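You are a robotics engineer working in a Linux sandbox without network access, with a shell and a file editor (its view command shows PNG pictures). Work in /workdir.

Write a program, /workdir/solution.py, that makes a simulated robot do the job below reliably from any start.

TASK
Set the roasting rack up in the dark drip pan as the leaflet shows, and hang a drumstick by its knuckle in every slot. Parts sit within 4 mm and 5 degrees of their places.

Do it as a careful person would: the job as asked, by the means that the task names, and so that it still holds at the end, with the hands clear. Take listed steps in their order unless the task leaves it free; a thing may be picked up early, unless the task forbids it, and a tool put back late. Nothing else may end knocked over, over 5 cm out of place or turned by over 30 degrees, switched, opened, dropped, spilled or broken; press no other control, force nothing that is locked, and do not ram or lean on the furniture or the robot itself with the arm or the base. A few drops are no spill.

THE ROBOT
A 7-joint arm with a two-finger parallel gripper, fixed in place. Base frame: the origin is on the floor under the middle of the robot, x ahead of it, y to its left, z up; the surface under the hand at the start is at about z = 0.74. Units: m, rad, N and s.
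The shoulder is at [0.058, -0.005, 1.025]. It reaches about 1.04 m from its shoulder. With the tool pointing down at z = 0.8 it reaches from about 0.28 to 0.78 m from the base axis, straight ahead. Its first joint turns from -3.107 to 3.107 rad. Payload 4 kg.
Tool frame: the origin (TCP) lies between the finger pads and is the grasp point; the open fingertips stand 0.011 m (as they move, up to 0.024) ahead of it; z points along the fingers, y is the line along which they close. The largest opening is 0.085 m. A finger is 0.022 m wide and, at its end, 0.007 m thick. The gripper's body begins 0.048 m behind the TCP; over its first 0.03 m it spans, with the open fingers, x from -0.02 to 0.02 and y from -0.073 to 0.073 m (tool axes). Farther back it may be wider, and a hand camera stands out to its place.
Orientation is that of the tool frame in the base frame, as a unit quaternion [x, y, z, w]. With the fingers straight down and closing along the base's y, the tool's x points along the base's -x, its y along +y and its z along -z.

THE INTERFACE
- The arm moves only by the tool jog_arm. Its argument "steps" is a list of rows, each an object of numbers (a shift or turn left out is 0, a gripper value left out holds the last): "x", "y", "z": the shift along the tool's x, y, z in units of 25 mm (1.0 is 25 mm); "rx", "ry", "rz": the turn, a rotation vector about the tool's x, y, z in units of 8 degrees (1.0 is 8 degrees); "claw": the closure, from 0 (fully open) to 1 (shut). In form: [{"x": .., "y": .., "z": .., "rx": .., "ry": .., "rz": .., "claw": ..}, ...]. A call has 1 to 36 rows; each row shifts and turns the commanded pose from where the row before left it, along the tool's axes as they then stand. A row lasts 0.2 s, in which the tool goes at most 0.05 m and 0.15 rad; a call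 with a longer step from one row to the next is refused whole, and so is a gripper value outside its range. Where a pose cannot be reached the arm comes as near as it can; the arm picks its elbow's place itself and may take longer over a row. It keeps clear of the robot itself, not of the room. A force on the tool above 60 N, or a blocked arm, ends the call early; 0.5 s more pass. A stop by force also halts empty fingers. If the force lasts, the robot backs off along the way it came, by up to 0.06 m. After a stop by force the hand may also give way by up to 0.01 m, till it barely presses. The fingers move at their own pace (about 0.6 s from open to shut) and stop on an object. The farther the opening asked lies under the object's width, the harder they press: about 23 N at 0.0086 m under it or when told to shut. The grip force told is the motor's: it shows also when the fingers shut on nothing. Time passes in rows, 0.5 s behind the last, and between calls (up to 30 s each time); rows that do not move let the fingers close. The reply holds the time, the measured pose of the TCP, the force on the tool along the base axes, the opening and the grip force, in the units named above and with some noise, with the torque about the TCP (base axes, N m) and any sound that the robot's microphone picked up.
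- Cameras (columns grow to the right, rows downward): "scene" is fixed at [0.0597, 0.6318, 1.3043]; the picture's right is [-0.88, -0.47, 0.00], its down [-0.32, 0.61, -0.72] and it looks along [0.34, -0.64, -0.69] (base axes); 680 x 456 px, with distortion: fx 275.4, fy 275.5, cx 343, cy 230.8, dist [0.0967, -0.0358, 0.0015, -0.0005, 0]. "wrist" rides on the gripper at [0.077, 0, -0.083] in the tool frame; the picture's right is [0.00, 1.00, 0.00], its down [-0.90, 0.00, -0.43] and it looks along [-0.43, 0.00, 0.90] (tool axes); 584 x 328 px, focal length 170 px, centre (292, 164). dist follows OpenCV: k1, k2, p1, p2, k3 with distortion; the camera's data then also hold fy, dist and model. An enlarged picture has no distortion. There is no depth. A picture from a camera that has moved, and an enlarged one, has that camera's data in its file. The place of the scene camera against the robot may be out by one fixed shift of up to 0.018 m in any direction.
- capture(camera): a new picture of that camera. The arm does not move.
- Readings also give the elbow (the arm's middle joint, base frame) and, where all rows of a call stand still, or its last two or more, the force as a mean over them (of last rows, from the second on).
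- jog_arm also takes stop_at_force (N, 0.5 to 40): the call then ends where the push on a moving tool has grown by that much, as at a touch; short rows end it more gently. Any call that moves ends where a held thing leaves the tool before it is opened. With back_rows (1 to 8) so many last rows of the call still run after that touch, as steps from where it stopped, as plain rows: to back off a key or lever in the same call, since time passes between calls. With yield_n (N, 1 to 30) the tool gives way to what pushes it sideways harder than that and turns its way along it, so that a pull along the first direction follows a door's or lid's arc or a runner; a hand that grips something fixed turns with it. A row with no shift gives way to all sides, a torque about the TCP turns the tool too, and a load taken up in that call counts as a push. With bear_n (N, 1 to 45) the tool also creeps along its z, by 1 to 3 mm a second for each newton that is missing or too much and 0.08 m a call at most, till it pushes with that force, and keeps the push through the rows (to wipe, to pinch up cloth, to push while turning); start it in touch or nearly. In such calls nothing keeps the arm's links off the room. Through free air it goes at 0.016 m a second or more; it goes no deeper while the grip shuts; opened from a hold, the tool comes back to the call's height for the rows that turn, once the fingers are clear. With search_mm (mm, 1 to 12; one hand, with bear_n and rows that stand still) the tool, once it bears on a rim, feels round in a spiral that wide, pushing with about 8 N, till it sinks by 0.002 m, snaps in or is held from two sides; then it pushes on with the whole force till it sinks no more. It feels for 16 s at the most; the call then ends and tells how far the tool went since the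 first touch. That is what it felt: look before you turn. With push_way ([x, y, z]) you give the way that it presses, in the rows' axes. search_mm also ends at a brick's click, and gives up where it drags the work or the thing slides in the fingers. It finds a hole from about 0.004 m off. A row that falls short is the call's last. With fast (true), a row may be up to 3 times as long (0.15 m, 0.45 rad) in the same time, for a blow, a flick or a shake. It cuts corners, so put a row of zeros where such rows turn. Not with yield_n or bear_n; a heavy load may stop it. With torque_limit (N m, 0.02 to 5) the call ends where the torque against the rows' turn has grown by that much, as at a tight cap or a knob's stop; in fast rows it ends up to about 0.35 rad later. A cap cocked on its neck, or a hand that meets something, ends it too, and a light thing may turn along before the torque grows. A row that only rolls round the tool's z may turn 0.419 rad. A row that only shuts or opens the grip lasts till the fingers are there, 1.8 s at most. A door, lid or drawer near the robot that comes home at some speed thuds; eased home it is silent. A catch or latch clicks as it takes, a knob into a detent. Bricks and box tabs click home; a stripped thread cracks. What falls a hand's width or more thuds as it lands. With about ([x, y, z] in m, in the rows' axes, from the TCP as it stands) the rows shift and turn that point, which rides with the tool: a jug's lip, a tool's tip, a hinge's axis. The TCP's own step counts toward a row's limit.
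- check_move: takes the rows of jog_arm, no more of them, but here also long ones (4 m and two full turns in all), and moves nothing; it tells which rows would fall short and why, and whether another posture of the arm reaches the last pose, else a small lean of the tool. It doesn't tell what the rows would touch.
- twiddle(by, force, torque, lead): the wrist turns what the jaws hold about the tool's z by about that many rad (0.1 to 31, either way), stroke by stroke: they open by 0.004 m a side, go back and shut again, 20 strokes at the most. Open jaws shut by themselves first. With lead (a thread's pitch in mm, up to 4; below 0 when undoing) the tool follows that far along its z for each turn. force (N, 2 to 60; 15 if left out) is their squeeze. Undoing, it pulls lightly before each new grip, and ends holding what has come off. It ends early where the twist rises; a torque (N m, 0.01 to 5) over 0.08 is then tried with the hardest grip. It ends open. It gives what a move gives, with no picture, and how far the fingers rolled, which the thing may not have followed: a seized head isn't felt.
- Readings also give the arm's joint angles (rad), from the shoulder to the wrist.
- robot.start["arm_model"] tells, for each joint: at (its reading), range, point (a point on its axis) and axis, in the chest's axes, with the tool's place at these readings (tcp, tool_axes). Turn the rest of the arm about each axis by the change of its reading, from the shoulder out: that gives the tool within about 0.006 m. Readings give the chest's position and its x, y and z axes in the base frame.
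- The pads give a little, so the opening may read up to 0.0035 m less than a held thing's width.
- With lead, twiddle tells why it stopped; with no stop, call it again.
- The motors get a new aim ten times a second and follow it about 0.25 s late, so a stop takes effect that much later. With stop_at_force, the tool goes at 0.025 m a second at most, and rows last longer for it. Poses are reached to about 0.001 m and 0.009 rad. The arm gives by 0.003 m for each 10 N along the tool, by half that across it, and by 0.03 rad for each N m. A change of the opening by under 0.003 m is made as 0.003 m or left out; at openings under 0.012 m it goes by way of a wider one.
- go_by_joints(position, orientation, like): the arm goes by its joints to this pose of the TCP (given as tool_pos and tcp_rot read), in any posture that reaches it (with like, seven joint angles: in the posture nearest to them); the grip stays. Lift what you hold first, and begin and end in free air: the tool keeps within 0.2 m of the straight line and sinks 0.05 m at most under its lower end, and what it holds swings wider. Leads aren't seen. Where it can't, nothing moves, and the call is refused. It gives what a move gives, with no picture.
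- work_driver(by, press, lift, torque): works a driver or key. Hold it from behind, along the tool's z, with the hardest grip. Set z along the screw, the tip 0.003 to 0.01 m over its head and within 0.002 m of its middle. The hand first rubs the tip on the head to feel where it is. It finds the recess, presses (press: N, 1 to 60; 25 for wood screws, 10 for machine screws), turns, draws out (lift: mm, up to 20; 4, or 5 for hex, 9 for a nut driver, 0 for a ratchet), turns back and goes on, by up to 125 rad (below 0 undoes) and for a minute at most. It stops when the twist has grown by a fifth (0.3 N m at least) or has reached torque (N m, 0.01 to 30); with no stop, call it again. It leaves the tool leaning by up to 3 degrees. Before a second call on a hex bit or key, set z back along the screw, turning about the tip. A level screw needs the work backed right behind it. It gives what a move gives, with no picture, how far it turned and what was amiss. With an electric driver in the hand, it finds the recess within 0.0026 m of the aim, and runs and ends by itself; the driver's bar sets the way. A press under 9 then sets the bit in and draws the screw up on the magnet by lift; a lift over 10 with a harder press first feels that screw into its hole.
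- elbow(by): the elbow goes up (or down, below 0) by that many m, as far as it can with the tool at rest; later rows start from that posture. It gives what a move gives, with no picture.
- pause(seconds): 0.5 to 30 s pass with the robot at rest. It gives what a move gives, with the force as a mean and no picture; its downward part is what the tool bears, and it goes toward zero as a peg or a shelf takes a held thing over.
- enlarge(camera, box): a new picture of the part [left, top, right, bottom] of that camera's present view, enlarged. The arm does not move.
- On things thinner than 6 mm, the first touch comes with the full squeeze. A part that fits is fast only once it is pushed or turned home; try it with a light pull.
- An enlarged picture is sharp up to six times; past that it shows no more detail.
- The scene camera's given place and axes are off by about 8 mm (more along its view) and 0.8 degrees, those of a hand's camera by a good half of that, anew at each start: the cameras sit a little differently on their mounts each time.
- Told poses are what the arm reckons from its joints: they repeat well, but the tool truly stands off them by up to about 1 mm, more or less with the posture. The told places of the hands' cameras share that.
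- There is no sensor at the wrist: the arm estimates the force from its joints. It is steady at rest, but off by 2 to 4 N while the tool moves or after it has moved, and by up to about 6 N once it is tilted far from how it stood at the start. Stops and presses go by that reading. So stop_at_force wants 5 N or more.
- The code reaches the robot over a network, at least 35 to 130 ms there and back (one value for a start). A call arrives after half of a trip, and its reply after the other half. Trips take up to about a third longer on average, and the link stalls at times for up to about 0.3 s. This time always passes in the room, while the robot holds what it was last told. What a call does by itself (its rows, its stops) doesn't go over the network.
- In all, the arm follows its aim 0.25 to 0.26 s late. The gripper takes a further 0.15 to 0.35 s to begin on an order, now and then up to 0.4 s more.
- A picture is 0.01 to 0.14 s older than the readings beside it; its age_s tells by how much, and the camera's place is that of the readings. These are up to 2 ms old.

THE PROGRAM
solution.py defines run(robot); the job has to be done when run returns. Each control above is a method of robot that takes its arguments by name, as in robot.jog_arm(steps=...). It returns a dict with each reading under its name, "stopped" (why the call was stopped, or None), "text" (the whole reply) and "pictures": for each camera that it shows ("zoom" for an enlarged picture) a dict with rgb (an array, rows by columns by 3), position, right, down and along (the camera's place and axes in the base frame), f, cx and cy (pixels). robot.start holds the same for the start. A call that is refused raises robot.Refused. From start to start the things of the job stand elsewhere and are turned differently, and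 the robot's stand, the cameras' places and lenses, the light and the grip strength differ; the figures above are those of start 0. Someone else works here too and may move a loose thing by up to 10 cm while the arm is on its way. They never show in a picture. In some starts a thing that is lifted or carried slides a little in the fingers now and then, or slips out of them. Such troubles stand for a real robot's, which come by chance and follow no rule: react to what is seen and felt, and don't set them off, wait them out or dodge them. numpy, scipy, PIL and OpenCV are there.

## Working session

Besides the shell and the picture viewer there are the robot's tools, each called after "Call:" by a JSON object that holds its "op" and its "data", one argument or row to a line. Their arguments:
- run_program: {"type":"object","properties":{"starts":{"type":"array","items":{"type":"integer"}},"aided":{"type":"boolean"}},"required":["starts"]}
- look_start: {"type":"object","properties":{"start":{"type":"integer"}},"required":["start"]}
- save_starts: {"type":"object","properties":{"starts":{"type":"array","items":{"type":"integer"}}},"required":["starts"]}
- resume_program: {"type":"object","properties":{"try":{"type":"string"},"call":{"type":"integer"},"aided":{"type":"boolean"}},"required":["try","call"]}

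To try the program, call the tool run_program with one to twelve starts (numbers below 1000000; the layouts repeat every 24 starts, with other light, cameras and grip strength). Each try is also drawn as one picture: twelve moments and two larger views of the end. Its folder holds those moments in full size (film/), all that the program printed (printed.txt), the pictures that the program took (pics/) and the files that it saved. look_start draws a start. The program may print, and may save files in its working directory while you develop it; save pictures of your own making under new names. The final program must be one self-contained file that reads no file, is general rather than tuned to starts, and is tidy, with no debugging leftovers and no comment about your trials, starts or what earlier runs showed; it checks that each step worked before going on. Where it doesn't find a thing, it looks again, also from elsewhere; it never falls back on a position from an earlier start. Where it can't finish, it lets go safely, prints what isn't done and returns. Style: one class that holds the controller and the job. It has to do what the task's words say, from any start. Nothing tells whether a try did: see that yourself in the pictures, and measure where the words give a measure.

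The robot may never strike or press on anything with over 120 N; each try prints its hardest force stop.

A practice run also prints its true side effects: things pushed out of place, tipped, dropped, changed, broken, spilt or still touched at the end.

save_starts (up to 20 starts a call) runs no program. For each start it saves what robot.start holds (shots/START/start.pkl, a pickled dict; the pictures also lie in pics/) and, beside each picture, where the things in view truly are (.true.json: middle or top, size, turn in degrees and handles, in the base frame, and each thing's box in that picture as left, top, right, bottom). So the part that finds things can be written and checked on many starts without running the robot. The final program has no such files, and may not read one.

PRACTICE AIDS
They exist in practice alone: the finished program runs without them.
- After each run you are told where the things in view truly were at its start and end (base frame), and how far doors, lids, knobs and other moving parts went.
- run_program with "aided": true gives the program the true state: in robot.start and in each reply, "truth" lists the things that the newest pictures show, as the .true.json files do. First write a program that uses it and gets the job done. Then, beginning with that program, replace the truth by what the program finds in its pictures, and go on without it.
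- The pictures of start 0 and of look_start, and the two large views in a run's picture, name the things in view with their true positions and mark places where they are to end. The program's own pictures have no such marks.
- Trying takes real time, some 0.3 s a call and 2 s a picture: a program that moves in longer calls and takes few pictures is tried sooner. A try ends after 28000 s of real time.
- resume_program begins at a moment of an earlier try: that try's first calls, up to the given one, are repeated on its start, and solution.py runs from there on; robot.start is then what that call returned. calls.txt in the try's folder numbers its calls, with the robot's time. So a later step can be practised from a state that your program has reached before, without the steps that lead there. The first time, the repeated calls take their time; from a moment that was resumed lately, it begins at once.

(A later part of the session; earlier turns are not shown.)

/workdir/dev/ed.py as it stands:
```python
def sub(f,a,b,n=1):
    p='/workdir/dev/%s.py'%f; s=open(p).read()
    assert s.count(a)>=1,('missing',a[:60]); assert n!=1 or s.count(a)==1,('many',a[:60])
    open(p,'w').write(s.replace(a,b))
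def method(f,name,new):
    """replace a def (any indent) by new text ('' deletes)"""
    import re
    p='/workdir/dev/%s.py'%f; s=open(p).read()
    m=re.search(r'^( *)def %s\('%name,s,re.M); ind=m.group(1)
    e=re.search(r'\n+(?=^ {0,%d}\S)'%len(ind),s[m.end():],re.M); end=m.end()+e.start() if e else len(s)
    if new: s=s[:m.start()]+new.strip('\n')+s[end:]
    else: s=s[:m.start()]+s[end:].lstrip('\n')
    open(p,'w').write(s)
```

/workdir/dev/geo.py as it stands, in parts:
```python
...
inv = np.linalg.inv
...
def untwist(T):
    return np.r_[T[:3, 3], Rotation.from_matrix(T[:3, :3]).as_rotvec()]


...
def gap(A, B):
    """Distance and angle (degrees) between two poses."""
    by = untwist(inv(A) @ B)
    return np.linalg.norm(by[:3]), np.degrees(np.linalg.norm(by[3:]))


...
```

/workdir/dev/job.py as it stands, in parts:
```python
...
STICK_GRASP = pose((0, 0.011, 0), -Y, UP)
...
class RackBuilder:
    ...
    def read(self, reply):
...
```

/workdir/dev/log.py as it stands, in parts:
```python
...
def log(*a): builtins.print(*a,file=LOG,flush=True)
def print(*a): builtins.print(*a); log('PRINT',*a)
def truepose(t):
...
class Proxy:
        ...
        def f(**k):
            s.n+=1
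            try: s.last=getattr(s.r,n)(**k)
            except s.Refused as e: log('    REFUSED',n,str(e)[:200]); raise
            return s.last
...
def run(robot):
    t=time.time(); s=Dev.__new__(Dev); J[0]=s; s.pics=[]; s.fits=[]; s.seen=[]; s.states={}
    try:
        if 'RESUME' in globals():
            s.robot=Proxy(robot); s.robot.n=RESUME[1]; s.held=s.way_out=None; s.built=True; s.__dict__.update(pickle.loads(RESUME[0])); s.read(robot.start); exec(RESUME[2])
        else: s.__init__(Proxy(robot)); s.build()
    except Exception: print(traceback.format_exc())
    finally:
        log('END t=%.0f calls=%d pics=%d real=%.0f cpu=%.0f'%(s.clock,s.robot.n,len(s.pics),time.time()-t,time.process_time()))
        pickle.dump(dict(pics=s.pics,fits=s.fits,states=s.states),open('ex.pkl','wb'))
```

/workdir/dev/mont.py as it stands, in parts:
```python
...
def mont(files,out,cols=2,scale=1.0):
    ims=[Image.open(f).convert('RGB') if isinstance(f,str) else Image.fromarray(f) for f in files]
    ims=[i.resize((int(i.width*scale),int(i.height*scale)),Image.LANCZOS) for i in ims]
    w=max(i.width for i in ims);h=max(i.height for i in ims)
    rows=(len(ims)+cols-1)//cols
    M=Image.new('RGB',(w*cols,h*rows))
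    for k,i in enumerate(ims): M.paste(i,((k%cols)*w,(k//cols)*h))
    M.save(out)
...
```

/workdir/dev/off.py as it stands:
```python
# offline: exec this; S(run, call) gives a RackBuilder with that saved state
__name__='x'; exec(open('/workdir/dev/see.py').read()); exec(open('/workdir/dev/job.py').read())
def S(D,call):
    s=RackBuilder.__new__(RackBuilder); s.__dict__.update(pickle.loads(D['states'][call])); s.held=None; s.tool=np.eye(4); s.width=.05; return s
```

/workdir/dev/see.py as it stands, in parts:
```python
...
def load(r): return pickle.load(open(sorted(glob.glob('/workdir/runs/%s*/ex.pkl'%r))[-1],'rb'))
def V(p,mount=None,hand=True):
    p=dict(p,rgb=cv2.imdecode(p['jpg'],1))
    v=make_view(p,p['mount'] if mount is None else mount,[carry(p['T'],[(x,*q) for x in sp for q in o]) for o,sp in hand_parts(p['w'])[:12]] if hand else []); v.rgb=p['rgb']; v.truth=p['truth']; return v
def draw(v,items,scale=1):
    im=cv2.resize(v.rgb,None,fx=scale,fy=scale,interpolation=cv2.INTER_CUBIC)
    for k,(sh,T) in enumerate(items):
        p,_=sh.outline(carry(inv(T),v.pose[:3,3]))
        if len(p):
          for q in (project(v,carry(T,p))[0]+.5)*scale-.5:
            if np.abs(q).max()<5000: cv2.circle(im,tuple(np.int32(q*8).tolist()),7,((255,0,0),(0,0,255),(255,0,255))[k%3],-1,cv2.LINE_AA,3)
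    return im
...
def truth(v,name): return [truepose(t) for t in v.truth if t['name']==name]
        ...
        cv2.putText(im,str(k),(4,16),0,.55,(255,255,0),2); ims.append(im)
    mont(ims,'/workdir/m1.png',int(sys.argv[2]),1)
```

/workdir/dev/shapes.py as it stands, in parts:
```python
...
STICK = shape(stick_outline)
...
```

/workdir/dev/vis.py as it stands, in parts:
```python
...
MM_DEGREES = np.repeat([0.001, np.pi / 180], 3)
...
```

Call:
{"op": "run_program", "data": {
  "starts": [0,1,2,3,4,5],
  "aided": true
}}

```text
start 0: the program ran to its end; ended at 1051 s after 696 calls; force stops 0; side effects: none; picture: runs/021_start0/film.png
truly, at the start (base frame, m): dark drip pan middle [0.513, 0.179, 0.767], turned -45.0 degrees; steel leg frame middle [0.751, -0.078, 0.824], turned -45.0 degrees; steel leg frame middle [0.808, -0.022, 0.824], turned -45.0 degrees; slotted steel plate middle [0.221, 0.439, 0.764], turned -60.0 degrees; chicken drumstick middle [0.298, 0.239, 0.77], turned 48.0 degrees; chicken drumstick middle [0.354, 0.287, 0.77], turned 45.0 degrees; chicken drumstick middle [0.403, 0.337, 0.77], turned 40.0 degrees; chicken drumstick middle [0.463, 0.391, 0.77], turned 44.0 degrees; chicken drumstick middle [0.573, -0.037, 0.77], turned -140.0 degrees; chicken drumstick middle [0.617, 0.017, 0.77], turned -134.0 degrees; chicken drumstick middle [0.678, 0.067, 0.77], turned -136.0 degrees; chicken drumstick middle [0.728, 0.118, 0.77], turned -131.0 degrees; green cutting board middle [0.513, 0.179, 0.746], turned -45.0 degrees; frame stand middle [0.78, -0.049, 0.767], turned -45.0 degrees; drumstick rack leaflet middle [0.725, 0.387, 0.873], turned -42.0 degrees
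truly, at the end (base frame, m): dark drip pan middle [0.513, 0.179, 0.767], turned -45.0 degrees; steel leg frame middle [0.426, 0.093, 0.822], turned -45.0 degrees; steel leg frame middle [0.6, 0.265, 0.822], turned -45.0 degrees; slotted steel plate middle [0.513, 0.18, 0.89], turned -45.0 degrees; chicken drumstick middle [0.506, 0.228, 0.834], turned 55.0 degrees; chicken drumstick middle [0.465, 0.188, 0.834], turned 51.0 degrees; chicken drumstick middle [0.545, 0.267, 0.834], turned 51.0 degrees; chicken drumstick middle [0.465, 0.394, 0.771], turned 33.0 degrees; chicken drumstick middle [0.573, -0.037, 0.77], turned -140.0 degrees; chicken drumstick middle [0.617, 0.017, 0.77], turned -134.0 degrees; chicken drumstick middle [0.678, 0.067, 0.77], turned -136.0 degrees; chicken drumstick middle [0.388, 0.185, 0.782], turned 53.0 degrees; green cutting board middle [0.513, 0.179, 0.746], turned -45.0 degrees; drumstick rack leaflet middle [0.725, 0.387, 0.873], turned -42.0 degrees; frame stand middle [0.781, -0.049, 0.767], turned -45.0 degrees
ble with a drumstick: the arm fell short
Trouble with letting go: the arm fell short
Trouble with letting go: the arm fell short
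Trouble with letting go: the arm fell short
Trouble with a drumstick: the arm fell short
Trouble with letting go: the arm fell short
Trouble with letting go: the arm fell short
Trouble with letting go: the arm fell short
Trouble with a drumstick: the arm fell short
Trouble with letting go: the arm fell short
Trouble with letting go: the arm fell short
Trouble with letting go: the arm fell short
Not done: a drumstick.
Trouble with a drumstick: the arm fell short
Trouble with letting go: the arm fell short
Trouble with letting go: the arm fell short
Trouble with letting go: the arm fell short
Trouble with a drumstick: the arm fell short
Trouble with letting go: the arm fell short
Trouble with letting go: the arm fell short
Trouble with letting go: the arm fell short
Trouble with a drumstick: the arm fell short
Trouble with letting go: the arm fell short
Trouble with letting go: the arm fell short
Trouble with letting go: the arm fell short
Trouble with a drumstick: the arm fell short
Trouble with letting go: the arm fell short
Trouble with letting go: the arm fell short
Trouble with letting go: the arm fell short
Trouble with a drumstick: the arm fell short
Trouble with letting go: the arm fell short
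Trouble with letting go: the arm fell short
Trouble with letting go: the arm fell short
Not done: a drumstick.
Trouble with setting the knuckles right: the arm fell short
Trouble with letting go: the arm fell short
Trouble with letting go: the arm fell short
Trouble with letting go: the arm fell short
Trouble with setting the knuckles right: the arm fell short
Trouble with letting go: the arm fell short
Trouble with letting go: the arm fell short
Trouble with letting go: the arm fell short
Trouble with setting the knuckles right: the arm fell short
Trouble with letting go: the arm fell short
Trouble with letting go: the arm fell short
Trouble with letting go: the arm fell short
Trouble with setting the knuckles right: the arm fell short
Trouble with letting go: the arm fell short
Trouble with letting go: the arm fell short
Trouble with letting go: the arm fell short
Trouble with setting the knuckles right: the arm fell short
Trouble with letting go: the arm fell short
Trouble with letting go: the arm fell short
Trouble with letting go: the arm fell short
Not done: setting the knuckles right.
Not done: 5 of the slots have no drumstick.

start 1: the program ran to its end; ended at 2048 s after 1093 calls; force stops 0; side effects: none; picture: runs/021_start1/film.png
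truly, at the start (base frame, m): dark drip pan middle [0.494, 0.274, 0.767], turned -43.0 degrees; steel leg frame middle [0.742, 0.027, 0.824], turned -43.0 degrees; steel leg frame middle [0.797, 0.085, 0.824], turned -43.0 degrees; slotted steel plate middle [0.208, 0.582, 0.764], turned -106.0 degrees; chicken drumstick middle [0.277, 0.325, 0.77], turned 50.0 degrees; chicken drumstick middle [0.33, 0.375, 0.77], turned 47.0 degrees; chicken drumstick middle [0.378, 0.428, 0.77], turned 43.0 degrees; chicken drumstick middle [0.435, 0.484, 0.77], turned 46.0 degrees; chicken drumstick middle [0.563, 0.06, 0.77], turned -137.0 degrees; chicken drumstick middle [0.605, 0.117, 0.77], turned -131.0 degrees; chicken drumstick middle [0.664, 0.169, 0.77], turned -134.0 degrees; chicken drumstick middle [0.711, 0.222, 0.77], turned -129.0 degrees; green cutting board middle [0.494, 0.274, 0.746], turned -43.0 degrees
truly, at the end (base frame, m): dark drip pan middle [0.494, 0.274, 0.767], turned -43.0 degrees; steel leg frame middle [0.412, 0.185, 0.822], turned -43.0 degrees; steel leg frame middle [0.577, 0.363, 0.822], turned -43.0 degrees; slotted steel plate middle [0.494, 0.275, 0.89], turned -43.0 degrees; chicken drumstick middle [0.464, 0.19, 0.834], turned -39.0 degrees; chicken drumstick middle [0.449, 0.279, 0.834], turned -44.0 degrees; chicken drumstick middle [0.488, 0.32, 0.834], turned -64.0 degrees; chicken drumstick middle [0.525, 0.361, 0.834], turned -43.0 degrees; chicken drumstick middle [0.539, 0.272, 0.834], turned -43.0 degrees; chicken drumstick middle [0.5, 0.232, 0.834], turned -39.0 degrees; chicken drumstick middle [0.577, 0.313, 0.834], turned -46.0 degrees; chicken drumstick middle [0.409, 0.239, 0.834], turned -44.0 degrees; green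 cutting board middle [0.494, 0.274, 0.746], turned -43.0 degrees
Trouble with a drumstick: the plate isn't where it was
Trouble with a drumstick: the plate isn't where it was
Trouble with a drumstick: it slid in the fingers
Trouble with setting the knuckles right: a knuckle doesn't stay in its place
Trouble with a drumstick: the plate isn't where it was
Trouble with a drumstick: the plate isn't where it was
Trouble with a drumstick: the plate isn't where it was
Trouble with a drumstick: the plate isn't where it was
Trouble with a drumstick: the plate isn't where it was
Trouble with a drumstick: the plate isn't where it was
Trouble with setting the knuckles right: the plate isn't in sight
Trouble with centring the plate: the plate doesn't sit on the frames
Done: the rack stands and eight drumsticks hang in it.

start 2: the program ran to its end; ended at 801 s after 442 calls; force stops 0; side effects: none; picture: runs/021_start2/film.png
truly, at the start (base frame, m): dark drip pan middle [0.558, 0.204, 0.767], turned -47.0 degrees; steel leg frame middle [0.79, -0.058, 0.824], turned -47.0 degrees; steel leg frame middle [0.849, -0.003, 0.824], turned -47.0 degrees; slotted steel plate middle [0.277, 0.532, 0.764], turned 25.0 degrees; chicken drumstick middle [0.345, 0.269, 0.77], turned 46.0 degrees; chicken drumstick middle [0.401, 0.315, 0.77], turned 44.0 degrees; chicken drumstick middle [0.452, 0.365, 0.77], turned 39.0 degrees; chicken drumstick middle [0.512, 0.417, 0.77], turned 43.0 degrees; chicken drumstick middle [0.614, -0.013, 0.77], turned -141.0 degrees; chicken drumstick middle [0.659, 0.04, 0.77], turned -135.0 degrees; chicken drumstick middle [0.721, 0.089, 0.77], turned -137.0 degrees; chicken drumstick middle [0.772, 0.138, 0.77],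 turned -133.0 degrees; herb rub tin middle [-0.019, 0.709, 0.752], turned -34.0 degrees
truly, at the end (base frame, m): dark drip pan middle [0.558, 0.205, 0.767], turned -47.0 degrees; steel leg frame middle [0.469, 0.122, 0.822], turned -47.0 degrees; steel leg frame middle [0.647, 0.288, 0.822], turned -47.0 degrees; slotted steel plate middle [0.557, 0.205, 0.89], turned -47.0 degrees; chicken drumstick middle [0.513, 0.212, 0.834], turned -47.0 degrees; chicken drumstick middle [0.472, 0.173, 0.834], turned -49.0 degrees; chicken drumstick middle [0.554, 0.25, 0.834], turned -51.0 degrees; chicken drumstick middle [0.594, 0.287, 0.834], turned -43.0 degrees; chicken drumstick middle [0.52, 0.122, 0.834], turned -46.0 degrees; chicken drumstick middle [0.561, 0.161, 0.834], turned -47.0 degrees; chicken drumstick middle [0.601, 0.198, 0.834], turned -48.0 degrees; chicken drumstick middle [0.644, 0.235, 0.834], turned -49.0 degrees; green cutting board middle [0.558, 0.204, 0.746], turned -47.0 degrees; frame stand middle [0.821, -0.029, 0.767], turned -47.0 degrees; drumstick rack leaflet middle [0.764, 0.472, 0.873], turned -32.0 degrees
Trouble with a drumstick: it slid in the fingers
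Done: the rack stands and eight drumsticks hang in it.

start 3: the program ran to its end; ended at 8481 s after 2678 calls; force stops 0; side effects: none; picture: runs/021_start3/film.png
truly, at the start (base frame, m): dark drip pan middle [0.549, 0.345, 0.767], turned -46.0 degrees; steel leg frame middle [0.783, 0.085, 0.824], turned -46.0 degrees; steel leg frame middle [0.841, 0.141, 0.824], turned -46.0 degrees; slotted steel plate middle [0.223, 0.649, 0.764], turned -52.0 degrees; chicken drumstick middle [0.334, 0.408, 0.77], turned 47.0 degrees; chicken drumstick middle [0.391, 0.455, 0.77], turned 44.0 degrees; chicken drumstick middle [0.441, 0.505, 0.77], turned 40.0 degrees; chicken drumstick middle [0.501, 0.558, 0.77], turned 43.0 degrees; chicken drumstick middle [0.606, 0.128, 0.77], turned -141.0 degrees; chicken drumstick middle [0.651, 0.182, 0.77], turned -135.0 degrees; chicken drumstick middle [0.712, 0.231, 0.77], turned -137.0 degrees; chicken drumstick middle [0.763, 0.281, 0.77], turned -132.0 degrees; green cutting board middle [0.549, 0.345, 0.746], turned -46.0 degrees
truly, at the end (base frame, m): dark drip pan middle [0.549, 0.345, 0.767], turned -47.0 degrees; steel leg frame middle [0.461, 0.262, 0.822], turned -47.0 degrees; steel leg frame middle [0.638, 0.429, 0.822], turned -47.0 degrees; slotted steel plate middle [0.55, 0.345, 0.89], turned -47.0 degrees; chicken drumstick middle [0.326, 0.401, 0.77], turned 60.0 degrees; chicken drumstick middle [0.392, 0.455, 0.77], turned 44.0 degrees; chicken drumstick middle [0.434, 0.502, 0.77], turned 45.0 degrees; chicken drumstick middle [0.36, 0.425, 0.771], turned 37.0 degrees; chicken drumstick middle [0.464, 0.314, 0.834], turned -48.0 degrees; chicken drumstick middle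 [0.506, 0.352, 0.834], turned -45.0 degrees; chicken drumstick middle [0.546, 0.39, 0.834], turned -47.0 degrees; chicken drumstick middle [0.587, 0.429, 0.834], turned -44.0 degrees; green cutting board middle [0.549, 0.345, 0.746], turned -46.0 degrees; frame stand middle [0.813, 0.114, 0.767], turned -46.0 degrees; drumstick rack leaflet middle [0.779, 0.631, 0.873], turned -46.0 degrees
drumstick: no drumstick is in reach
Trouble with a drumstick: no drumstick is in reach
Trouble with a drumstick: no drumstick is in reach
Trouble with a drumstick: no drumstick is in reach
Not done: a drumstick.
Trouble with a drumstick: no drumstick is in reach
Trouble with a drumstick: no drumstick is in reach
Trouble with a drumstick: no drumstick is in reach
Trouble with a drumstick: no drumstick is in reach
Trouble with a drumstick: no drumstick is in reach
Not done: a drumstick.
Trouble with a drumstick: no drumstick is in reach
Trouble with a drumstick: no drumstick is in reach
Trouble with a drumstick: no drumstick is in reach
Trouble with a drumstick: no drumstick is in reach
Trouble with a drumstick: no drumstick is in reach
Not done: a drumstick.
Trouble with a drumstick: no drumstick is in reach
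Trouble with a drumstick: no drumstick is in reach
Trouble with a drumstick: no drumstick is in reach
Trouble with a drumstick: no drumstick is in reach
Trouble with a drumstick: no drumstick is in reach
Not done: a drumstick.
Trouble with a drumstick: no drumstick is in reach
Trouble with a drumstick: no drumstick is in reach
Trouble with a drumstick: no drumstick is in reach
Trouble with a drumstick: the drumsticks don't stay in place
Trouble with a drumstick: no drumstick is in reach
Not done: a drumstick.
Trouble with a drumstick: no drumstick is in reach
Trouble with a drumstick: no drumstick is in reach
Trouble with a drumstick: no drumstick is in reach
Trouble with a drumstick: no drumstick is in reach
Trouble with a drumstick: no drumstick is in reach
Not done: a drumstick.
Trouble with a drumstick: no drumstick is in reach
Trouble with a drumstick: no drumstick is in reach
Trouble with a drumstick: no drumstick is in reach
Trouble with a drumstick: no drumstick is in reach
Trouble with a drumstick: no drumstick is in reach
Not done: a drumstick.
Trouble with a drumstick: no drumstick is in reach
Trouble with a drumstick: no drumstick is in reach
Trouble with a drumstick: the drumsticks don't stay in place
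Trouble with a drumstick: no drumstick is in reach
Trouble with a drumstick: no drumstick is in reach
Not done: a drumstick.
Trouble with a drumstick: no drumstick is in reach
Trouble with a drumstick: no drumstick is in reach
Trouble with a drumstick: no drumstick is in reach
Trouble with a drumstick: no drumstick is in reach
Trouble with a drumstick: no drumstick is in reach
Not done: a drumstick.
Not done: 4 of the slots have no drumstick.

start 4: the program ran to its end; ended at 831 s after 341 calls; force stops 0; side effects: none; picture: runs/021_start4/film.png
truly, at the start (base frame, m): dark drip pan middle [0.561, 0.19, 0.767], turned -46.0 degrees; steel leg frame middle [0.797, -0.068, 0.824], turned -46.0 degrees; steel leg frame middle [0.854, -0.012, 0.824], turned -46.0 degrees; slotted steel plate middle [0.291, 0.526, 0.764], turned 21.0 degrees; chicken drumstick middle [0.346, 0.251, 0.77], turned 47.0 degrees; chicken drumstick middle [0.402, 0.299, 0.77], turned 45.0 degrees; chicken drumstick middle [0.452, 0.349, 0.77], turned 40.0 degrees; chicken drumstick middle [0.511, 0.402, 0.77], turned 43.0 degrees; chicken drumstick middle [0.62, -0.026, 0.77], turned -140.0 degrees; chicken drumstick middle [0.664, 0.028, 0.77], turned -134.0 degrees; chicken drumstick middle [0.725, 0.078, 0.77], turned -136.0 degrees; chicken drumstick middle [0.775, 0.128, 0.77], turned -132.0 degrees; green cutting board middle [0.561, 0.19, 0.746], turned -46.0 degrees
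truly, at the end (base frame, m): dark drip pan middle [0.56, 0.191, 0.767], turned -45.0 degrees; steel leg frame middle [0.473, 0.106, 0.822], turned -45.0 degrees; steel leg frame middle [0.647, 0.277, 0.822], turned -45.0 degrees; slotted steel plate middle [0.56, 0.192, 0.89], turned -46.0 degrees; chicken drumstick middle [0.552, 0.241, 0.834], turned 62.0 degrees; chicken drumstick middle [0.411, 0.233, 0.771], turned -1.0 degrees; chicken drumstick middle [0.577, 0.283, 0.834], turned 49.0 degrees; chicken drumstick middle [0.497, 0.416, 0.77], turned 36.0 degrees; chicken drumstick middle [0.62, -0.026, 0.77], turned -140.0 degrees; chicken drumstick middle [0.664, 0.028, 0.77], turned -134.0 degrees; chicken drumstick middle [0.725, 0.078, 0.77], turned -136.0 degrees; chicken drumstick middle [0.775, 0.128, 0.77], turned -132.0 degrees; green cutting board middle [0.561, 0.19, 0.746], turned -46.0 degrees; drumstick rack leaflet middle [0.707, 0.45, 0.873], turned -42.0 degrees; frame stand middle [0.827, -0.039, 0.767], turned -46.0 degrees
 there is no free way
Trouble with letting go: there is no free way
Trouble with setting the knuckles right: there is no free way
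Trouble with letting go: there is no free way
Trouble with letting go: there is no free way
Trouble with letting go: there is no free way
Trouble with setting the knuckles right: there is no free way
Trouble with letting go: there is no free way
Trouble with letting go: there is no free way
Trouble with letting go: there is no free way
Not done: setting the knuckles right.
Trouble with centring the plate: there is no free way
Trouble with letting go: there is no free way
Trouble with letting go: there is no free way
Trouble with letting go: there is no free way
Trouble with centring the plate: there is no free way
Trouble with letting go: there is no free way
Trouble with letting go: there is no free way
Trouble with letting go: there is no free way
Trouble with centring the plate: there is no free way
Trouble with letting go: there is no free way
Trouble with letting go: there is no free way
Trouble with letting go: there is no free way
Trouble with centring the plate: there is no free way
Trouble with letting go: there is no free way
Trouble with letting go: there is no free way
Trouble with letting go: there is no free way
Trouble with centring the plate: there is no free way
Trouble with letting go: there is no free way
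Trouble with letting go: there is no free way
Trouble with letting go: there is no free way
Not done: centring the plate.
Trouble with the last look: there is no free way
Trouble with letting go: there is no free way
Trouble with letting go: there is no free way
Trouble with letting go: there is no free way
Trouble with the last look: there is no free way
Trouble with letting go: there is no free way
Trouble with letting go: there is no free way
Trouble with letting go: there is no free way
Trouble with the last look: there is no free way
Trouble with letting go: there is no free way
Trouble with letting go: there is no free way
Trouble with letting go: there is no free way
Trouble with the last look: there is no free way
Trouble with letting go: there is no free way
Trouble with letting go: there is no free way
Trouble with letting go: there is no free way
Trouble with the last look: there is no free way
Trouble with letting go: there is no free way
Trouble with letting go: there is no free way
Trouble with letting go: there is no free way
Not done: the last look.
Not done: 7 of the slots have no drumstick.

start 5: the program ran to its end; ended at 3216 s after 1620 calls; force stops 0; side effects: none; picture: runs/021_start5/film.png
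truly, at the start (base frame, m): dark drip pan middle [0.523, 0.24, 0.767], turned -46.0 degrees; steel leg frame middle [0.759, -0.019, 0.824], turned -46.0 degrees; steel leg frame middle [0.816, 0.036, 0.824], turned -46.0 degrees; slotted steel plate middle [0.245, 0.497, 0.764], turned -28.0 degrees; chicken drumstick middle [0.309, 0.302, 0.77], turned 47.0 degrees; chicken drumstick middle [0.365, 0.349, 0.77], turned 44.0 degrees; chicken drumstick middle [0.415, 0.399, 0.77], turned 40.0 degrees; chicken drumstick middle [0.474, 0.452, 0.77], turned 43.0 degrees; chicken drumstick middle [0.582, 0.023, 0.77], turned -140.0 degrees; chicken drumstick middle [0.626, 0.077, 0.77], turned -134.0 degrees; chicken drumstick middle [0.687, 0.127, 0.77], turned -136.0 degrees; chicken drumstick middle [0.737, 0.177, 0.77], turned -132.0 degrees; green cutting board middle [0.523, 0.24, 0.746], turned -46.0 degrees; drumstick rack leaflet middle [0.808, 0.433, 0.873], turned -40.0 degrees
truly, at the end (base frame, m): dark drip pan middle [0.523, 0.24, 0.767], turned -46.0 degrees; steel leg frame middle [0.436, 0.155, 0.822], turned -46.0 degrees; steel leg frame middle [0.611, 0.326, 0.822], turned -46.0 degrees; slotted steel plate middle [0.524, 0.239, 0.89], turned -46.0 degrees; chicken drumstick middle [0.308, 0.303, 0.77], turned 44.0 degrees; chicken drumstick middle [0.506, 0.195, 0.774], turned 51.0 degrees; chicken drumstick middle [0.518, 0.285, 0.834], turned -45.0 degrees; chicken drumstick middle [0.559, 0.324, 0.834], turned -44.0 degrees; chicken drumstick middle [0.608, 0.273, 0.834], turned -50.0 degrees; chicken drumstick middle [0.439, 0.206, 0.834], turned -48.0 degrees; chicken drumstick middle [0.719, 0.149, 0.77], turned 64.0 degrees; chicken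 drumstick middle [0.48, 0.25, 0.836], turned -46.0 degrees; green cutting board middle [0.523, 0.24, 0.746], turned -46.0 degrees; frame stand middle [0.789, 0.01, 0.767], turned -46.0 degrees; drumstick rack leaflet middle [0.808, 0.433, 0.873], turned -40.0 degrees
 stay in place
Trouble with a drumstick: the drumsticks don't stay in place
Trouble with a drumstick: the drumsticks don't stay in place
Not done: a drumstick.
Trouble with a drumstick: the drumsticks don't stay in place
Trouble with a drumstick: the drumsticks don't stay in place
Trouble with a drumstick: the drumsticks don't stay in place
Trouble with a drumstick: the drumsticks don't stay in place
Trouble with a drumstick: the drumsticks don't stay in place
Not done: a drumstick.
Trouble with a drumstick: the drumsticks don't stay in place
Trouble with a drumstick: the drumsticks don't stay in place
Trouble with a drumstick: the drumsticks don't stay in place
Trouble with a drumstick: the drumsticks don't stay in place
Trouble with a drumstick: the drumsticks don't stay in place
Not done: a drumstick.
Trouble with a drumstick: the drumsticks don't stay in place
Trouble with a drumstick: the drumsticks don't stay in place
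Trouble with a drumstick: the drumsticks don't stay in place
Trouble with a drumstick: the drumsticks don't stay in place
Trouble with a drumstick: the drumsticks don't stay in place
Not done: a drumstick.
Trouble with a drumstick: the drumsticks don't stay in place
Trouble with a drumstick: the drumsticks don't stay in place
Trouble with a drumstick: the drumsticks don't stay in place
Trouble with a drumstick: the drumsticks don't stay in place
Trouble with a drumstick: the drumsticks don't stay in place
Not done: a drumstick.
Trouble with a drumstick: the drumsticks don't stay in place
Trouble with a drumstick: the drumsticks don't stay in place
Trouble with a drumstick: the drumsticks don't stay in place
Trouble with a drumstick: the drumsticks don't stay in place
Trouble with a drumstick: the drumsticks don't stay in place
Not done: a drumstick.
Trouble with a drumstick: the drumsticks don't stay in place
Trouble with a drumstick: the drumsticks don't stay in place
Trouble with a drumstick: the drumsticks don't stay in place
Trouble with a drumstick: the drumsticks don't stay in place
Trouble with a drumstick: the drumsticks don't stay in place
Not done: a drumstick.
Trouble with a drumstick: the drumsticks don't stay in place
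Trouble with a drumstick: the drumsticks don't stay in place
Trouble with a drumstick: the drumsticks don't stay in place
Trouble with a drumstick: the drumsticks don't stay in place
Trouble with a drumstick: the drumsticks don't stay in place
Not done: a drumstick.
Not done: 3 of the slots have no drumstick.
```

```bash
cd /workdir; sed -i "s/^def print(\*a): builtins.print(\*a); log('PRINT',\*a)/PRINTS=[]\ndef print(*a):\n    PRINTS.append(' '.join(map(str,a))); log('PRINT',*a)\n    if len(PRINTS)>14: raise KeyboardInterrupt/" dev/log.py; python - <<'E'
import sys; sys.path.insert(0,'/workdir/dev')
from ed import *
sub('log',"    except Exception: print(traceback.format_exc())","    except KeyboardInterrupt: pass\n    except Exception: builtins.print(traceback.format_exc())")
sub('log',"        log('END t","        builtins.print(' | '.join(p.replace('Trouble with ','') for p in PRINTS)[:400])\n        log('END t")
E
for s in 0 4; do echo "== $s"; L=runs/021_start$s/log.txt; n=$(grep -n PRINT $L | head -1 | cut -d: -f1); sed -n "$((n-12)),$((n+45))p" $L | grep -v "KNUCKLE\|follow_plate" | cut -c1-140; done
```

```text
== 0
    fit 20 PLATE measure_plate 0.94 [ 0.4  0.3 -0.1  0.3  0.1 -0.3] 
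centre_plate [] t=136 call=74
    fit 22 PLATE check_plate 0.92 [ 0.2 -0.   1.1  0.1  0.1 -0.3] 
    fit 22 RIM check_plate 4.00 [ 0.1  0.9  0.   0.   0.  -0.3] 
    plate off [-0.6 -0.2  0.5  0.1  0.1 -0.1]
hang [-1.0, 0.084] t=161 call=82
    sticks 23 7 true 8 [74, 0, 0, 0, 2, 2, 1, 1]
    took w 43.6 F 13.7
    fit 24 STICK measure_stick 0.72 [ 0.8 -1.9 -2.3  4.7 -0.   0.4] 
    inhand [ 0.5 -2.6 -1.6  0.8 -0.5  0.4]
    plan tilt 13 roll 0 m 0.44
    STOP 186.5 stopped in row 4: the held thing left the tool; the commanded pose is now the measured one 
PRINT Trouble with a drumstick: it slipped out of the fingers
recover [] t=186 call=92
    knuckles
hang [-1.0, 0.084] t=197 call=94
    sticks 26 8 true 8 [0, 0, 0, 4, 2, 2, 1, 1]
    took w 43.6 F 13.6
    fit 27 STICK measure_stick 0.80 [ 0.6 -0.8 -1.1  1.6  0.1  0.4] 
    inhand [ 0.6 -2.  -0.9 -2.4 -0.6  0.5]
    plan tilt 16 roll -10 m 0.38
    fit 28 STICK measure_stick 0.87 [ 1.2 -2.  -0.2 -1.  -2.3  1.1] 
    inhand [ 0.1 -2.9 -0.5 -4.5 -0.5  0.6]
    plan tilt 16 roll -10 m 0.35
    fit 29 STICK measure_stick 0.88 [ 1.5 -0.2 -0.2  0.3 -2.7  1.7] 
    inhand [ 0.6 -1.  -0.1 -2.9 -0.6  1.2]
    knuckles -1,84:39.2/99
hang [-1.0, 0.028] t=252 call=118
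    sticks 32 5 true 7 [74, 0, 158, 2, 2, 1, 1]
    sticks 33 6 true 7 [0, 0, 158, 2, 2, 1, 1]
    took w 43.6 F 13.4
    fit 34 STICK measure_stick 0.79 [ 0.3 -1.7 -1.   1.8 -0.4  0.4] 
    inhand [ 0.7 -2.6 -0.3 -1.4 -0.7  0.6]
    plan tilt 16 roll -10 m 0.36
    STOP 279.5 stopped in row 6: the held thing left the tool; the commanded pose is now the measured one 
PRINT Trouble with a drumstick: it slipped out of the fingers
recover [] t=280 call=130
    MOVED chicken drumstick [0.325, 0.302, 0.77] 48.0 96
    knuckles -1,84:39.1/98
hang [-1.0, 0.028] t=290 call=132
    sticks 36 6 true 7 [0, 0, 173, 2, 2, 1, 1]
    took w 43.6 F 14.8
    fit 37 STICK measure_stick 0.75 [ 1.1 -0.8 -0.8  1.7 -0.7  0.7] 
    inhand [ 0.4 -1.3  0.2 -2.3 -1.   0.6]
    plan tilt 16 roll -10 m 0.38
    fit 38 STICK measure_stick 0.84 [ 1.6 -1.4 -0.  -1.  -2.4  1.3] 
    inhand [ 0.2 -1.6  1.3 -4.2 -1.   1.1]
    plan tilt 16 roll -10 m 0.41
    fit 39 STICK measure_stick 0.87 [ 1.7 -0.3  0.5 -0.  -2.   2.3] 
    inhand [-0.  -0.5  1.4 -3.2 -1.   1.5]
== 4sed: invalid option -- '6'
Usage: sed [OPTION]... {script-only-if-no-other-script} [input-file]...

  -n, --quiet, --silent
                 suppress automatic printing of pattern space
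      --debug
                 annotate program execution
  -e script, --expression=script
                 add the script to the commands to be executed
  -f script-file, --file=script-file
                 add the contents of script-file to the commands to be executed
  --follow-symlinks
                 follow symlinks when processing in place
  -i[SUFFIX], --in-place[=SUFFIX]
                 edit files in place (makes backup if SUFFIX supplied)
  -l N, --line-length=N
                 specify the desired line-wrap length for the 'l' command
  --posix
                 disable all GNU extensions.
  -E, -r, --regexp-extended
                 use extended regular expressions in the script
                 (for portability use POSIX -E).
  -s, --separate
                 consider files as separate rather than as a single,
                 continuous long stream.
      --sandbox
                 operate in sandbox mode (disable e/r/w commands).
  -u, --unbuffered
                 load minimal amounts of data from the input files and flush
                 the output buffers more often
  -z, --null-data
                 separate lines by NUL characters
      --help     display this help and exit
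      --version  output version information and exit

If no -e, --expression, -f, or --file option is given, then the first
non-option argument is taken as the sed script to interpret.  All
remaining arguments are names of input files; if no input files are
specified, then the standard input is read.

GNU sed home page: <https://www.gnu.org/software/sed/>.
General help using GNU software: <https://www.gnu.org/gethelp/>.
```

```bash
cd /workdir; cat > dev/ev.sh <<'E'
#!/bin/bash
# ev.sh RUNGLOB [maxlines]: events of dev runs
for d in /workdir/runs/$1*; do echo "== $(basename $d) $(tail -1 $d/log.txt | cut -c1-80)"; awk '/^[a-z_]+ \[/{ if($1!="recover"&&$1!="nudge"&&$1!="put_down")cur=$0} /PRINT|STOP|MOVED|REFUSED/{ if($0~/STOP/ && $0~/a touch|has grown|push on/) next; if(cur!=last){printf "\n%s: ",cur; last=cur}; s=$0; sub(/^ +/,"",s); sub(/; the commanded.*/,"",s); sub(/PRINT Trouble with [^:]*: /,"",s); sub(/stopped in row/,"row",s); sub(/chicken /,"",s); printf "%s | ",s}' $d/log.txt | cut -c1-230 | tail -n +2 | head -${2:-12}; echo; done
E
chmod +x dev/ev.sh; dev/ev.sh 021 10
```

```text
== 021_start0 END t=1051 calls=696 pics=53 real=1010 cpu=199
seat_plate [] t=121 call=64: STOP 132.8 row 7: the force on the tool changed by as much as was asked | 
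hang [-1.0, 0.084] t=161 call=82: STOP 186.5 row 4: the held thing left the tool | it slipped out of the fingers | 
hang [-1.0, 0.028] t=252 call=118: STOP 279.5 row 6: the held thing left the tool | it slipped out of the fingers | MOVED drumstick [0.325, 0.302, 0.77] 48.0 96 | 
hang [-1.0, -0.028] t=344 call=156: REFUSED go_by_joints it found no way there; nothing moved | 
hang [-1.0, -0.084] t=400 call=181: REFUSED go_by_joints it found no way there; nothing moved | the arm fell short | the arm fell short | the arm fell short | the arm fell short | 
hang [-1.0, -0.084] t=437 call=197: the arm fell short | the arm fell short | the arm fell short | the arm fell short | 
hang [-1.0, -0.084] t=443 call=202: the arm fell short | the arm fell short | the arm fell short | the arm fell short | 
hang [-1.0, -0.084] t=449 call=207: the arm fell short | the arm fell short | the arm fell short | the arm fell short | 
hang [-1.0, -0.084] t=455 call=212: the arm fell short | the arm fell short | the arm fell short | the arm fell short | PRINT Not done: a drumstick. | 
dress [-1.0] t=460 call=217: the arm fell short | the arm fell short | the arm fell short | the arm fell short | 

== 021_start1 END t=2048 calls=1093 pics=212 real=1946 cpu=85
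seat_frame [-1.0] t=86 call=47: STOP 95.3 row 10: the force on the tool changed by as much as was asked | 
seat_plate [] t=123 call=67: STOP 135.5 row 7: the force on the tool changed by as much as was asked | 
hang [-1.0, -0.084] t=269 call=152: the plate isn't where it was | 
hang [-1.0, -0.084] t=321 call=181: REFUSED go_by_joints it found no way there; nothing moved | the plate isn't where it was | 
hang [-1.0, -0.084] t=382 call=209: REFUSED go_by_joints it found no way there; nothing moved | it slid in the fingers | REFUSED go_by_joints it found no way there; nothing moved | 
dress [-1.0] t=484 call=262: a knuckle doesn't stay in its place | 
hang [1.0, 0.084] t=1109 call=584: the plate isn't where it was | 
hang [1.0, 0.084] t=1150 call=611: the plate isn't where it was | 
hang [1.0, 0.028] t=1216 call=656: the plate isn't where it was | 
hang [1.0, -0.028] t=1281 call=702: the plate isn't where it was | 

== 021_start2 END t=801 calls=442 pics=80 real=813 cpu=38
seat_plate [] t=112 call=64: STOP 119.4 row 7: the force on the tool changed by as much as was asked | 
hang [-1.0, -0.028] t=234 call=129: it slid in the fingers | 
centre_plate [] t=770 call=433: PRINT Done: the rack stands and eight drumsticks hang in it. | 

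== 021_start3 END t=8481 calls=2678 pics=1186 real=7006 cpu=1945
seat_frame [1.0] t=46 call=24: the arm fell short | 
seat_frame [-1.0] t=78 call=45: STOP 87.8 row 10: the force on the tool changed by as much as was asked | 
seat_plate [] t=112 call=65: STOP 119.8 row 6: the force on the tool changed by as much as was asked | 
hang [-1.0, 0.084] t=145 call=82: it slid in the fingers | 
hang [-1.0, 0.084] t=209 call=111: it slid in the fingers | 
hang [-1.0, 0.084] t=268 call=138: it slid in the fingers | 
hang [-1.0, 0.084] t=327 call=165: it can't be hung as it is held | STOP 355.4 row 2: the force on the tool changed by as much as was asked | MOVED drumstick [0.36, 0.425, 0.771] 36.0 97 | 
hang [1.0, 0.084] t=722 call=342: no drumstick is in reach | 
hang [1.0, 0.084] t=812 call=369: no drumstick is in reach | 
hang [1.0, 0.084] t=906 call=396: no drumstick is in reach | 

== 021_start4 END t=831 calls=341 pics=62 real=909 cpu=283
survey [] t=0 call=0: the views of the pan disagree | 
seat_plate [] t=167 call=84: STOP 174.8 row 6: the force on the tool changed by as much as was asked | 
hang [-1.0, 0.084] t=202 call=102: STOP 225.6 row 5: the held thing left the tool | it slipped out of the fingers | 
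hang [-1.0, 0.084] t=236 call=114: it slid in the fingers | 
hang [-1.0, 0.084] t=299 call=142: STOP 321.3 row 4: the held thing left the tool | it slipped out of the fingers | MOVED drumstick [0.495, 0.416, 0.77] 35.0 97 | 
hang [-1.0, 0.084] t=332 call=154: the arm fell short | the arm fell short | 
hang [-1.0, 0.028] t=441 call=202: STOP 467.9 row 10: the held thing left the tool | it slipped out of the fingers | MOVED drumstick [0.411, 0.233, 0.771] -1.0 97 | 
hang [-1.0, 0.028] t=482 call=218: REFUSED go_by_joints it found no way there; nothing moved | the arm fell short | there is no free way | there is no free way | there is no free way | 
hang [-1.0, 0.028] t=525 call=238: there is no free way | there is no free way | there is no free way | there is no free way | 
hang [-1.0, 0.028] t=527 call=239: there is no free way | there is no free way | there is no free way | there is no free way | 

== 021_start5 END t=3215 calls=1620 pics=663 real=2760 cpu=331
seat_frame [-1.0] t=86 call=47: STOP 95.2 row 10: the force on the tool changed by as much as was asked | 
seat_plate [] t=120 call=67: STOP 127.3 row 6: the force on the tool changed by as much as was asked | 
hang [-1.0, -0.028] t=260 call=134: it can't be hung as it is held | 
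hang [-1.0, -0.028] t=302 call=149: REFUSED go_by_joints it found no way there; nothing moved | the arm fell short | 
hang [-1.0, -0.028] t=363 call=176: REFUSED go_by_joints it found no way there; nothing moved | it doesn't hang in its slot | 
hang [-1.0, -0.028] t=420 call=204: REFUSED go_by_joints it found no way there; nothing moved | it slid in the fingers | 
hang [-1.0, -0.028] t=482 call=232: REFUSED go_by_joints it found no way there; nothing moved | 
hang [-1.0, -0.084] t=518 call=253: it slid in the fingers | STOP 589.0 row 6: the held thing left the tool | it slipped out of the fingers | MOVED drumstick [0.719, 0.149, 0.77] 64.0 97 | 
hang [1.0, 0.028] t=800 call=386: the drumsticks don't stay in place | 
hang [1.0, 0.028] t=854 call=413: the drumsticks don't stay in place | 
```

```bash
cd /workdir; sed -n 83,93p runs/021_start0/calls.txt | tr '\n' ';'; echo; sed -n 124,131p runs/021_start0/calls.txt | tr '\n' ';'; echo; for s in 0 1 2 3 4 5; do echo "== $s"; grep -a "took w 4\|inhand\|PRINT\|plan tilt" runs/021_start$s/log.txt | awk '/took/{printf "\n%s/%s:",$3,$5; n=0} /inhand/{gsub(/[\[\]]/," "); printf " (%.0f %.0f %.0f)",$3,$4,$5} /plan/{n++; if(n==2)printf " t%s",$3} /PRINT Trouble with a/{sub(/.*: /,""); printf " %s",substr($0,1,14)}' | cut -c1-110 | head -13 | tail -n +2; done
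```

```text
83 163.1 s jog_arm;84 174.3 s go_by_joints;85 175.9 s jog_arm;86 176.0 s capture;87 177.6 s jog_arm;88 179.9 s jog_arm;89 181.9 s jog_arm;90 183.7 s jog_arm;91 183.8 s capture;92 186.5 s jog_arm;93 197.4 s go_by_joints;
124 268.8 s capture;125 270.4 s jog_arm;126 272.7 s jog_arm;127 274.6 s jog_arm;128 276.5 s jog_arm;129 276.7 s capture;130 279.5 s jog_arm;131 290.2 s go_by_joints;
== 0
43.6/13.7: (-3 -2 1) it slipped out
43.6/13.6: (-2 -1 -2) (-3 -0 -4) t16 (-1 -0 -3)
43.6/13.4: (-3 -0 -1) it slipped out
43.6/14.8: (-1 0 -2) (-2 1 -4) t16 (-0 1 -3)
43.6/13.9: (-2 0 -2) (-2 2 -4) t13 (-0 2 -3)
43.6/13.5: (0 -1 -2) the arm fell s the arm fell s the arm fell s the arm fell s the arm fell s the arm fell s
== 1
42.8/25.2: (-1 -1 -4) (-1 -0 -5) t16 (1 -0 -4)
42.8/29.4: (-5 -3 6) (-3 -1 -0) t10 (-3 -1 1)
42.3/27.8: (-2 -1 -2) (-5 -1 -1) t16 (-3 -2 0)
42.1/23.0: (-3 -0 -4) (-2 0 -5) the plate isn'
42.8/28.7: (-1 -1 -3) (-2 -1 -5) the plate isn'
42.8/25.5: (-1 -1 -2) (-2 -1 -4) t22 (-3 -3 2) it slid in the
42.8/26.1: (-3 -3 2) (-4 -2 -2) t19 (-3 -3 1)
42.8/28.6: (-0 -1 -7) (-1 1 -8) the plate isn'
42.3/28.5: (-2 -0 -7) (-5 -1 -6) the plate isn'
42.8/26.3: (-1 -1 -6) (-1 -0 -8) t13 (-2 0 -8)
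42.3/24.9: (-2 -2 -5) (-10 -4 7) the plate isn'
42.8/26.1: (-0 -1 -8) (-1 0 -9) t16 (-0 -0 -8)
== 2
43.2/17.9: (-6 -3 5) (-3 -2 0) t16 (-3 -1 0)
43.2/18.4: (-2 -2 -2) (-3 0 -4) t16 (-1 0 -3)
43.2/17.0: (-3 -0 1) (-4 1 -2) t13 (-5 -1 5) it slid in the
43.2/16.3: (-1 -1 -2) (-2 0 -4) t13 (-1 0 -3)
43.2/16.7: (-2 -2 -2) (-2 -2 -2) t19 (0 -2 -2)
43.2/18.6: (-1 -1 -7) (-2 -1 -8) t16 (-1 -1 -4)
43.2/18.4: (-2 -1 -7) (-3 -0 -8) t16 (-3 -0 -6)
43.2/18.4: (-3 -1 -6) (-4 -0 -8) t16 (-2 0 -7)
43.2/16.8: (-0 -0 -7) (-1 -0 -8) t26 (-0 -0 -7)
== 3
42.8/23.9: (-2 -1 -2) (-9 2 -26) t16 (-9 3 -20) it slid in the
42.8/24.4: (-2 -0 -1) (-6 -1 8) t16 (-3 -0 4) it slid in the
42.4/23.8: (-3 0 -3) (-1 1 2) t19 (-5 -1 10) it slid in the
42.4/24.1: (-9 -2 16) it can't be hu
42.0/23.7: (-5 -2 2) (-4 -1 -2) t16 (-4 1 -5)
42.8/25.0: (-0 -1 -2) (-3 -2 4) t22 (-4 -2 7)
42.8/23.8: (-2 -0 -2) (-4 -1 0) t16 (-3 -2 -0)
42.8/23.5: (-1 0 -2) (-3 1 -4) t22 (-3 -1 1) no drumstick i no drumstick i no drumstick i no drumstick i no dr
== 4
42.8/29.7: (-10 -1 27) it slipped out
42.8/23.4: (-10 -2 18) (-8 -1 8) t16 (-10 2 -11) it slid in the
41.6/22.2: (-2 -0 0) it slipped out
42.4/29.1: (-10 -2 19) the arm fell s
42.4/29.4: (-10 -1 18) (-7 -2 8) t16 (-6 -2 6)
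42.4/29.3: (-9 -2 18) it slipped out
42.4/28.6: (-3 0 -4) (-1 -1 -3) t16 (-2 -1 -3) the arm fell s there is no fr there is no fr there is no fr the
== 5
42.9/32.1: (-4 -1 -3) (-4 -1 -0) t16 (-5 -2 4)
42.2/30.0: (-2 -0 -1) (-4 -1 2) t16 (-3 -1 1)
41.1/27.2: (-11 -1 30) it can't be hu
42.5/32.1: (-1 0 -2) (-4 -1 1) t16 the arm fell s
41.4/19.4: (-7 -0 16) (-9 -2 10) t16 (-9 -2 10) it doesn't han
42.9/32.3: (-1 -0 -2) (-7 -1 15) t16 (-10 -0 2) it slid in the
41.1/27.7: (-5 -0 -20) (-6 0 -3) t16 (-3 0 1)
41.4/20.2: (-2 0 -2) (-2 1 -1) t19 (-5 -1 4) it slid in the
41.4/18.4: (-5 -2 -16) (-6 -2 1) t16 (-6 -2 2)
42.2/29.8: (-4 -1 -5) (-8 -2 -2) t16 (-7 -2 -1) the drumsticks the drumsticks the drumsticks the drumsticks th
```

```bash
cd /workdir; cat > /tmp/a.py <<'E'
exec(open('/workdir/dev/off.py').read())
for s in (0,1,3,4,5):
    D=load('021_start%d'%s); print('==',s); out=[]
    fits={k:(T,sc) for k,n,T,sc in D['fits'] if n=='STICK'}
    for k,p in enumerate(D['pics'][:75]):
        if p['who'] in('pick_stick','hang') and .038<p['w']<.047 and k in fits:
            v=V(p,hand=False); t=min(truth(v,'chicken drumstick'),key=lambda T:gap(T,p['T'])[0])
            e=lambda T:untwist(STICK_GRASP@inv(p['T'])@T)/MM_DEGREES
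            # true pitch from the long axis
            a=(STICK_GRASP@inv(p['T'])@t); z=a[:3,2]; f=e(fits[k][0])
            out.append('%s%d T(%.0f %.0f %.0f) F(%.0f %.0f %.0f)%.2f'%('\n' if p['who']=='pick_stick' else ' ',k,a[1,3]*1000,a[2,3]*1000,np.degrees(np.arctan2(-z[1],z[2])),f[1],f[2],f[3],fits[k][1]))
    print('\n'.join(''.join(out).split('\n')[1:8]))
E
python /tmp/a.py
```

```text
== 0
24 T(-1 1 -4) F(-3 -2 1)0.72
27 T(-1 0 -4) F(-2 -1 -2)0.80 28 T(-1 -0 -3) F(-3 -1 -5)0.87 29 T(-1 0 -3) F(-1 -0 -3)0.88
34 T(-1 1 -3) F(-3 -0 -1)0.79
37 T(-0 1 -4) F(-1 0 -2)0.75 38 T(-0 1 -3) F(-2 1 -4)0.84 39 T(-0 1 -3) F(-0 1 -3)0.87
43 T(-0 1 -4) F(-2 0 -2)0.74 44 T(0 2 -4) F(-2 2 -4)0.87 45 T(-0 1 -3) F(-1 2 -3)0.88
49 T(1 -0 -4) F(1 -1 -3)0.84
== 1
25 T(0 -1 -4) F(-1 -1 -4)0.74 26 T(1 -0 -3) F(-1 -0 -5)0.75 27 T(1 -1 -3) F(1 -0 -4)0.73
30 T(-0 1 -4) F(-5 -3 6)0.68 31 T(-0 1 -4) F(-3 -1 -0)0.74 32 T(-1 1 -3) F(-3 -1 1)0.75
35 T(-1 1 -4) F(-2 -1 -2)0.73 36 T(-1 0 -3) F(-5 -1 -1)0.74 37 T(-1 0 -3) F(-3 -2 0)0.82
40 T(-1 0 -4) F(-3 -0 -4)0.75 41 T(-0 0 -4) F(-2 0 -5)0.78
45 T(-1 -1 -4) F(-1 -1 -3)0.77 46 T(-1 -0 -3) F(-1 -1 -5)0.81
51 T(-1 -0 -4) F(-1 -1 -2)0.76 52 T(-1 -0 -3) F(-2 -1 -4)0.85 53 T(-1 -0 -3) F(-3 -3 2)0.80
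58 T(-1 0 -4) F(-3 -3 2)0.73 59 T(-0 -0 -3) F(-4 -2 -1)0.81 60 T(-0 -1 -3) F(-3 -3 1)0.77
== 3
24 T(1 1 -4) F(-1 -1 -2)0.64 25 T(0 0 -3) F(-9 2 -26)0.77 26 T(2 0 -12) F(-9 3 -20)0.72
29 T(-0 2 -4) F(-2 -0 -1)0.70 30 T(0 1 -0) F(-6 -1 8)0.73 31 T(0 1 1) F(-3 -0 4)0.80
34 T(1 2 -3) F(-3 0 -3)0.63 35 T(-1 2 1) F(-1 1 2)0.69 36 T(-0 1 1) F(-5 -1 10)0.75
40 T(-0 1 -4) F(-9 -2 16)0.71
44 T(-2 -0 -4) F(-5 -2 2)0.71 45 T(-0 1 -2) F(-4 -1 -2)0.68 46 T(-0 1 -3) F(-4 1 -5)0.75
49 T(1 -0 -3) F(-0 -1 -2)0.63 50 T(-0 -0 1) F(-3 -2 4)0.75 51 T(-1 0 0) F(-4 -2 7)0.74
54 T(-1 -1 -4) F(-2 -0 -2)0.69 55 T(-0 0 -2) F(-5 -1 0)0.79 56 T(-0 -0 -1) F(-3 -2 -0)0.76
== 4
34 T(-3 1 7) F(-10 -1 27)0.55
37 T(-0 1 -4) F(-10 -2 18)0.68 38 T(3 1 7) F(-8 -1 8)0.71 39 T(-1 1 -2) F(-10 2 -11)0.70
42 T(1 1 -3) F(-3 -0 0)0.65
45 T(-1 1 -4) F(-10 -1 19)0.68
48 T(-0 1 -4) F(-10 -1 18)0.67 49 T(4 1 8) F(-7 -2 8)0.72 50 T(-0 0 -3) F(-6 -2 6)0.71
55 T(-0 1 -4) F(-9 -2 17)0.69
59 T(-1 1 -4) F(-3 0 -4)0.74 60 T(1 -1 1) F(-1 -1 -3)0.68 61 T(1 -1 1) F(-2 -1 -3)0.72
== 5
25 T(-1 1 -4) F(-4 -1 -3)0.67 26 T(-1 -0 -4) F(-4 -1 -0)0.75 27 T(-1 -1 -4) F(-5 -2 4)0.74
31 T(0 0 -4) F(-2 -0 -1)0.65 32 T(-0 1 -4) F(-4 -1 2)0.74 33 T(-1 0 -4) F(-3 -1 1)0.79
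37 T(-1 1 -3) F(-11 -1 31)0.61
40 T(-0 0 -4) F(-1 0 -2)0.72 41 T(-0 1 -3) F(-4 -1 1)0.75
44 T(-1 1 -3) F(-7 -0 16)0.60 45 T(1 1 3) F(-9 -3 10)0.74 46 T(-0 1 -3) F(-9 -2 10)0.68
51 T(-1 0 -4) F(-1 -0 -2)0.70 52 T(-4 1 10) F(-7 -1 15)0.70 53 T(-2 0 11) F(-10 -0 2)0.66
56 T(-1 0 -4) F(-5 -0 -20)0.60 57 T(-1 0 -1) F(-6 0 -3)0.74 58 T(-1 0 0) F(-3 0 1)0.75
```

```bash
cd /workdir; cat > dev/inh.py <<'E'
exec(open('/workdir/dev/off.py').read())
def true_stick(p):
    v=V(p,hand=False); return min(truth(v,'chicken drumstick'),key=lambda T:gap(T,p['T'])[0])
def show(items,cols=3,box=(192,60,392,260),sc=2.6,fitted=None):
    ims=[]; C={}
    for r,k in items:
        if r not in C: C[r]=load(r)
        D=C[r]; p=D['pics'][k]; v=V(p)
        F=[T for j,n,T,s in D['fits'] if j==k and n=='STICK'][-1] if fitted is None else fitted(p)
        v.rgb=np.uint8(v.rgb*(.55+.45*v.free[...,None]))
        im=draw(v,[(STICK,F)],sc); x0,y0,x1,y1=(int(sc*b) for b in box); im=im[y0:y1,x0:x1].copy()
        cv2.putText(im,r[-2:]+':%d'%k,(4,16),0,.55,(255,255,0),2); ims.append(im)
    mont(ims,'/workdir/m1.png',cols,1)
E
python -c "
exec(open('/workdir/dev/inh.py').read())
show([('021_start4',37),('021_start4',38),('021_start4',39),('021_start5',37),('021_start3',25),('021_start1',53)])"
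```

```text
(no output)
```

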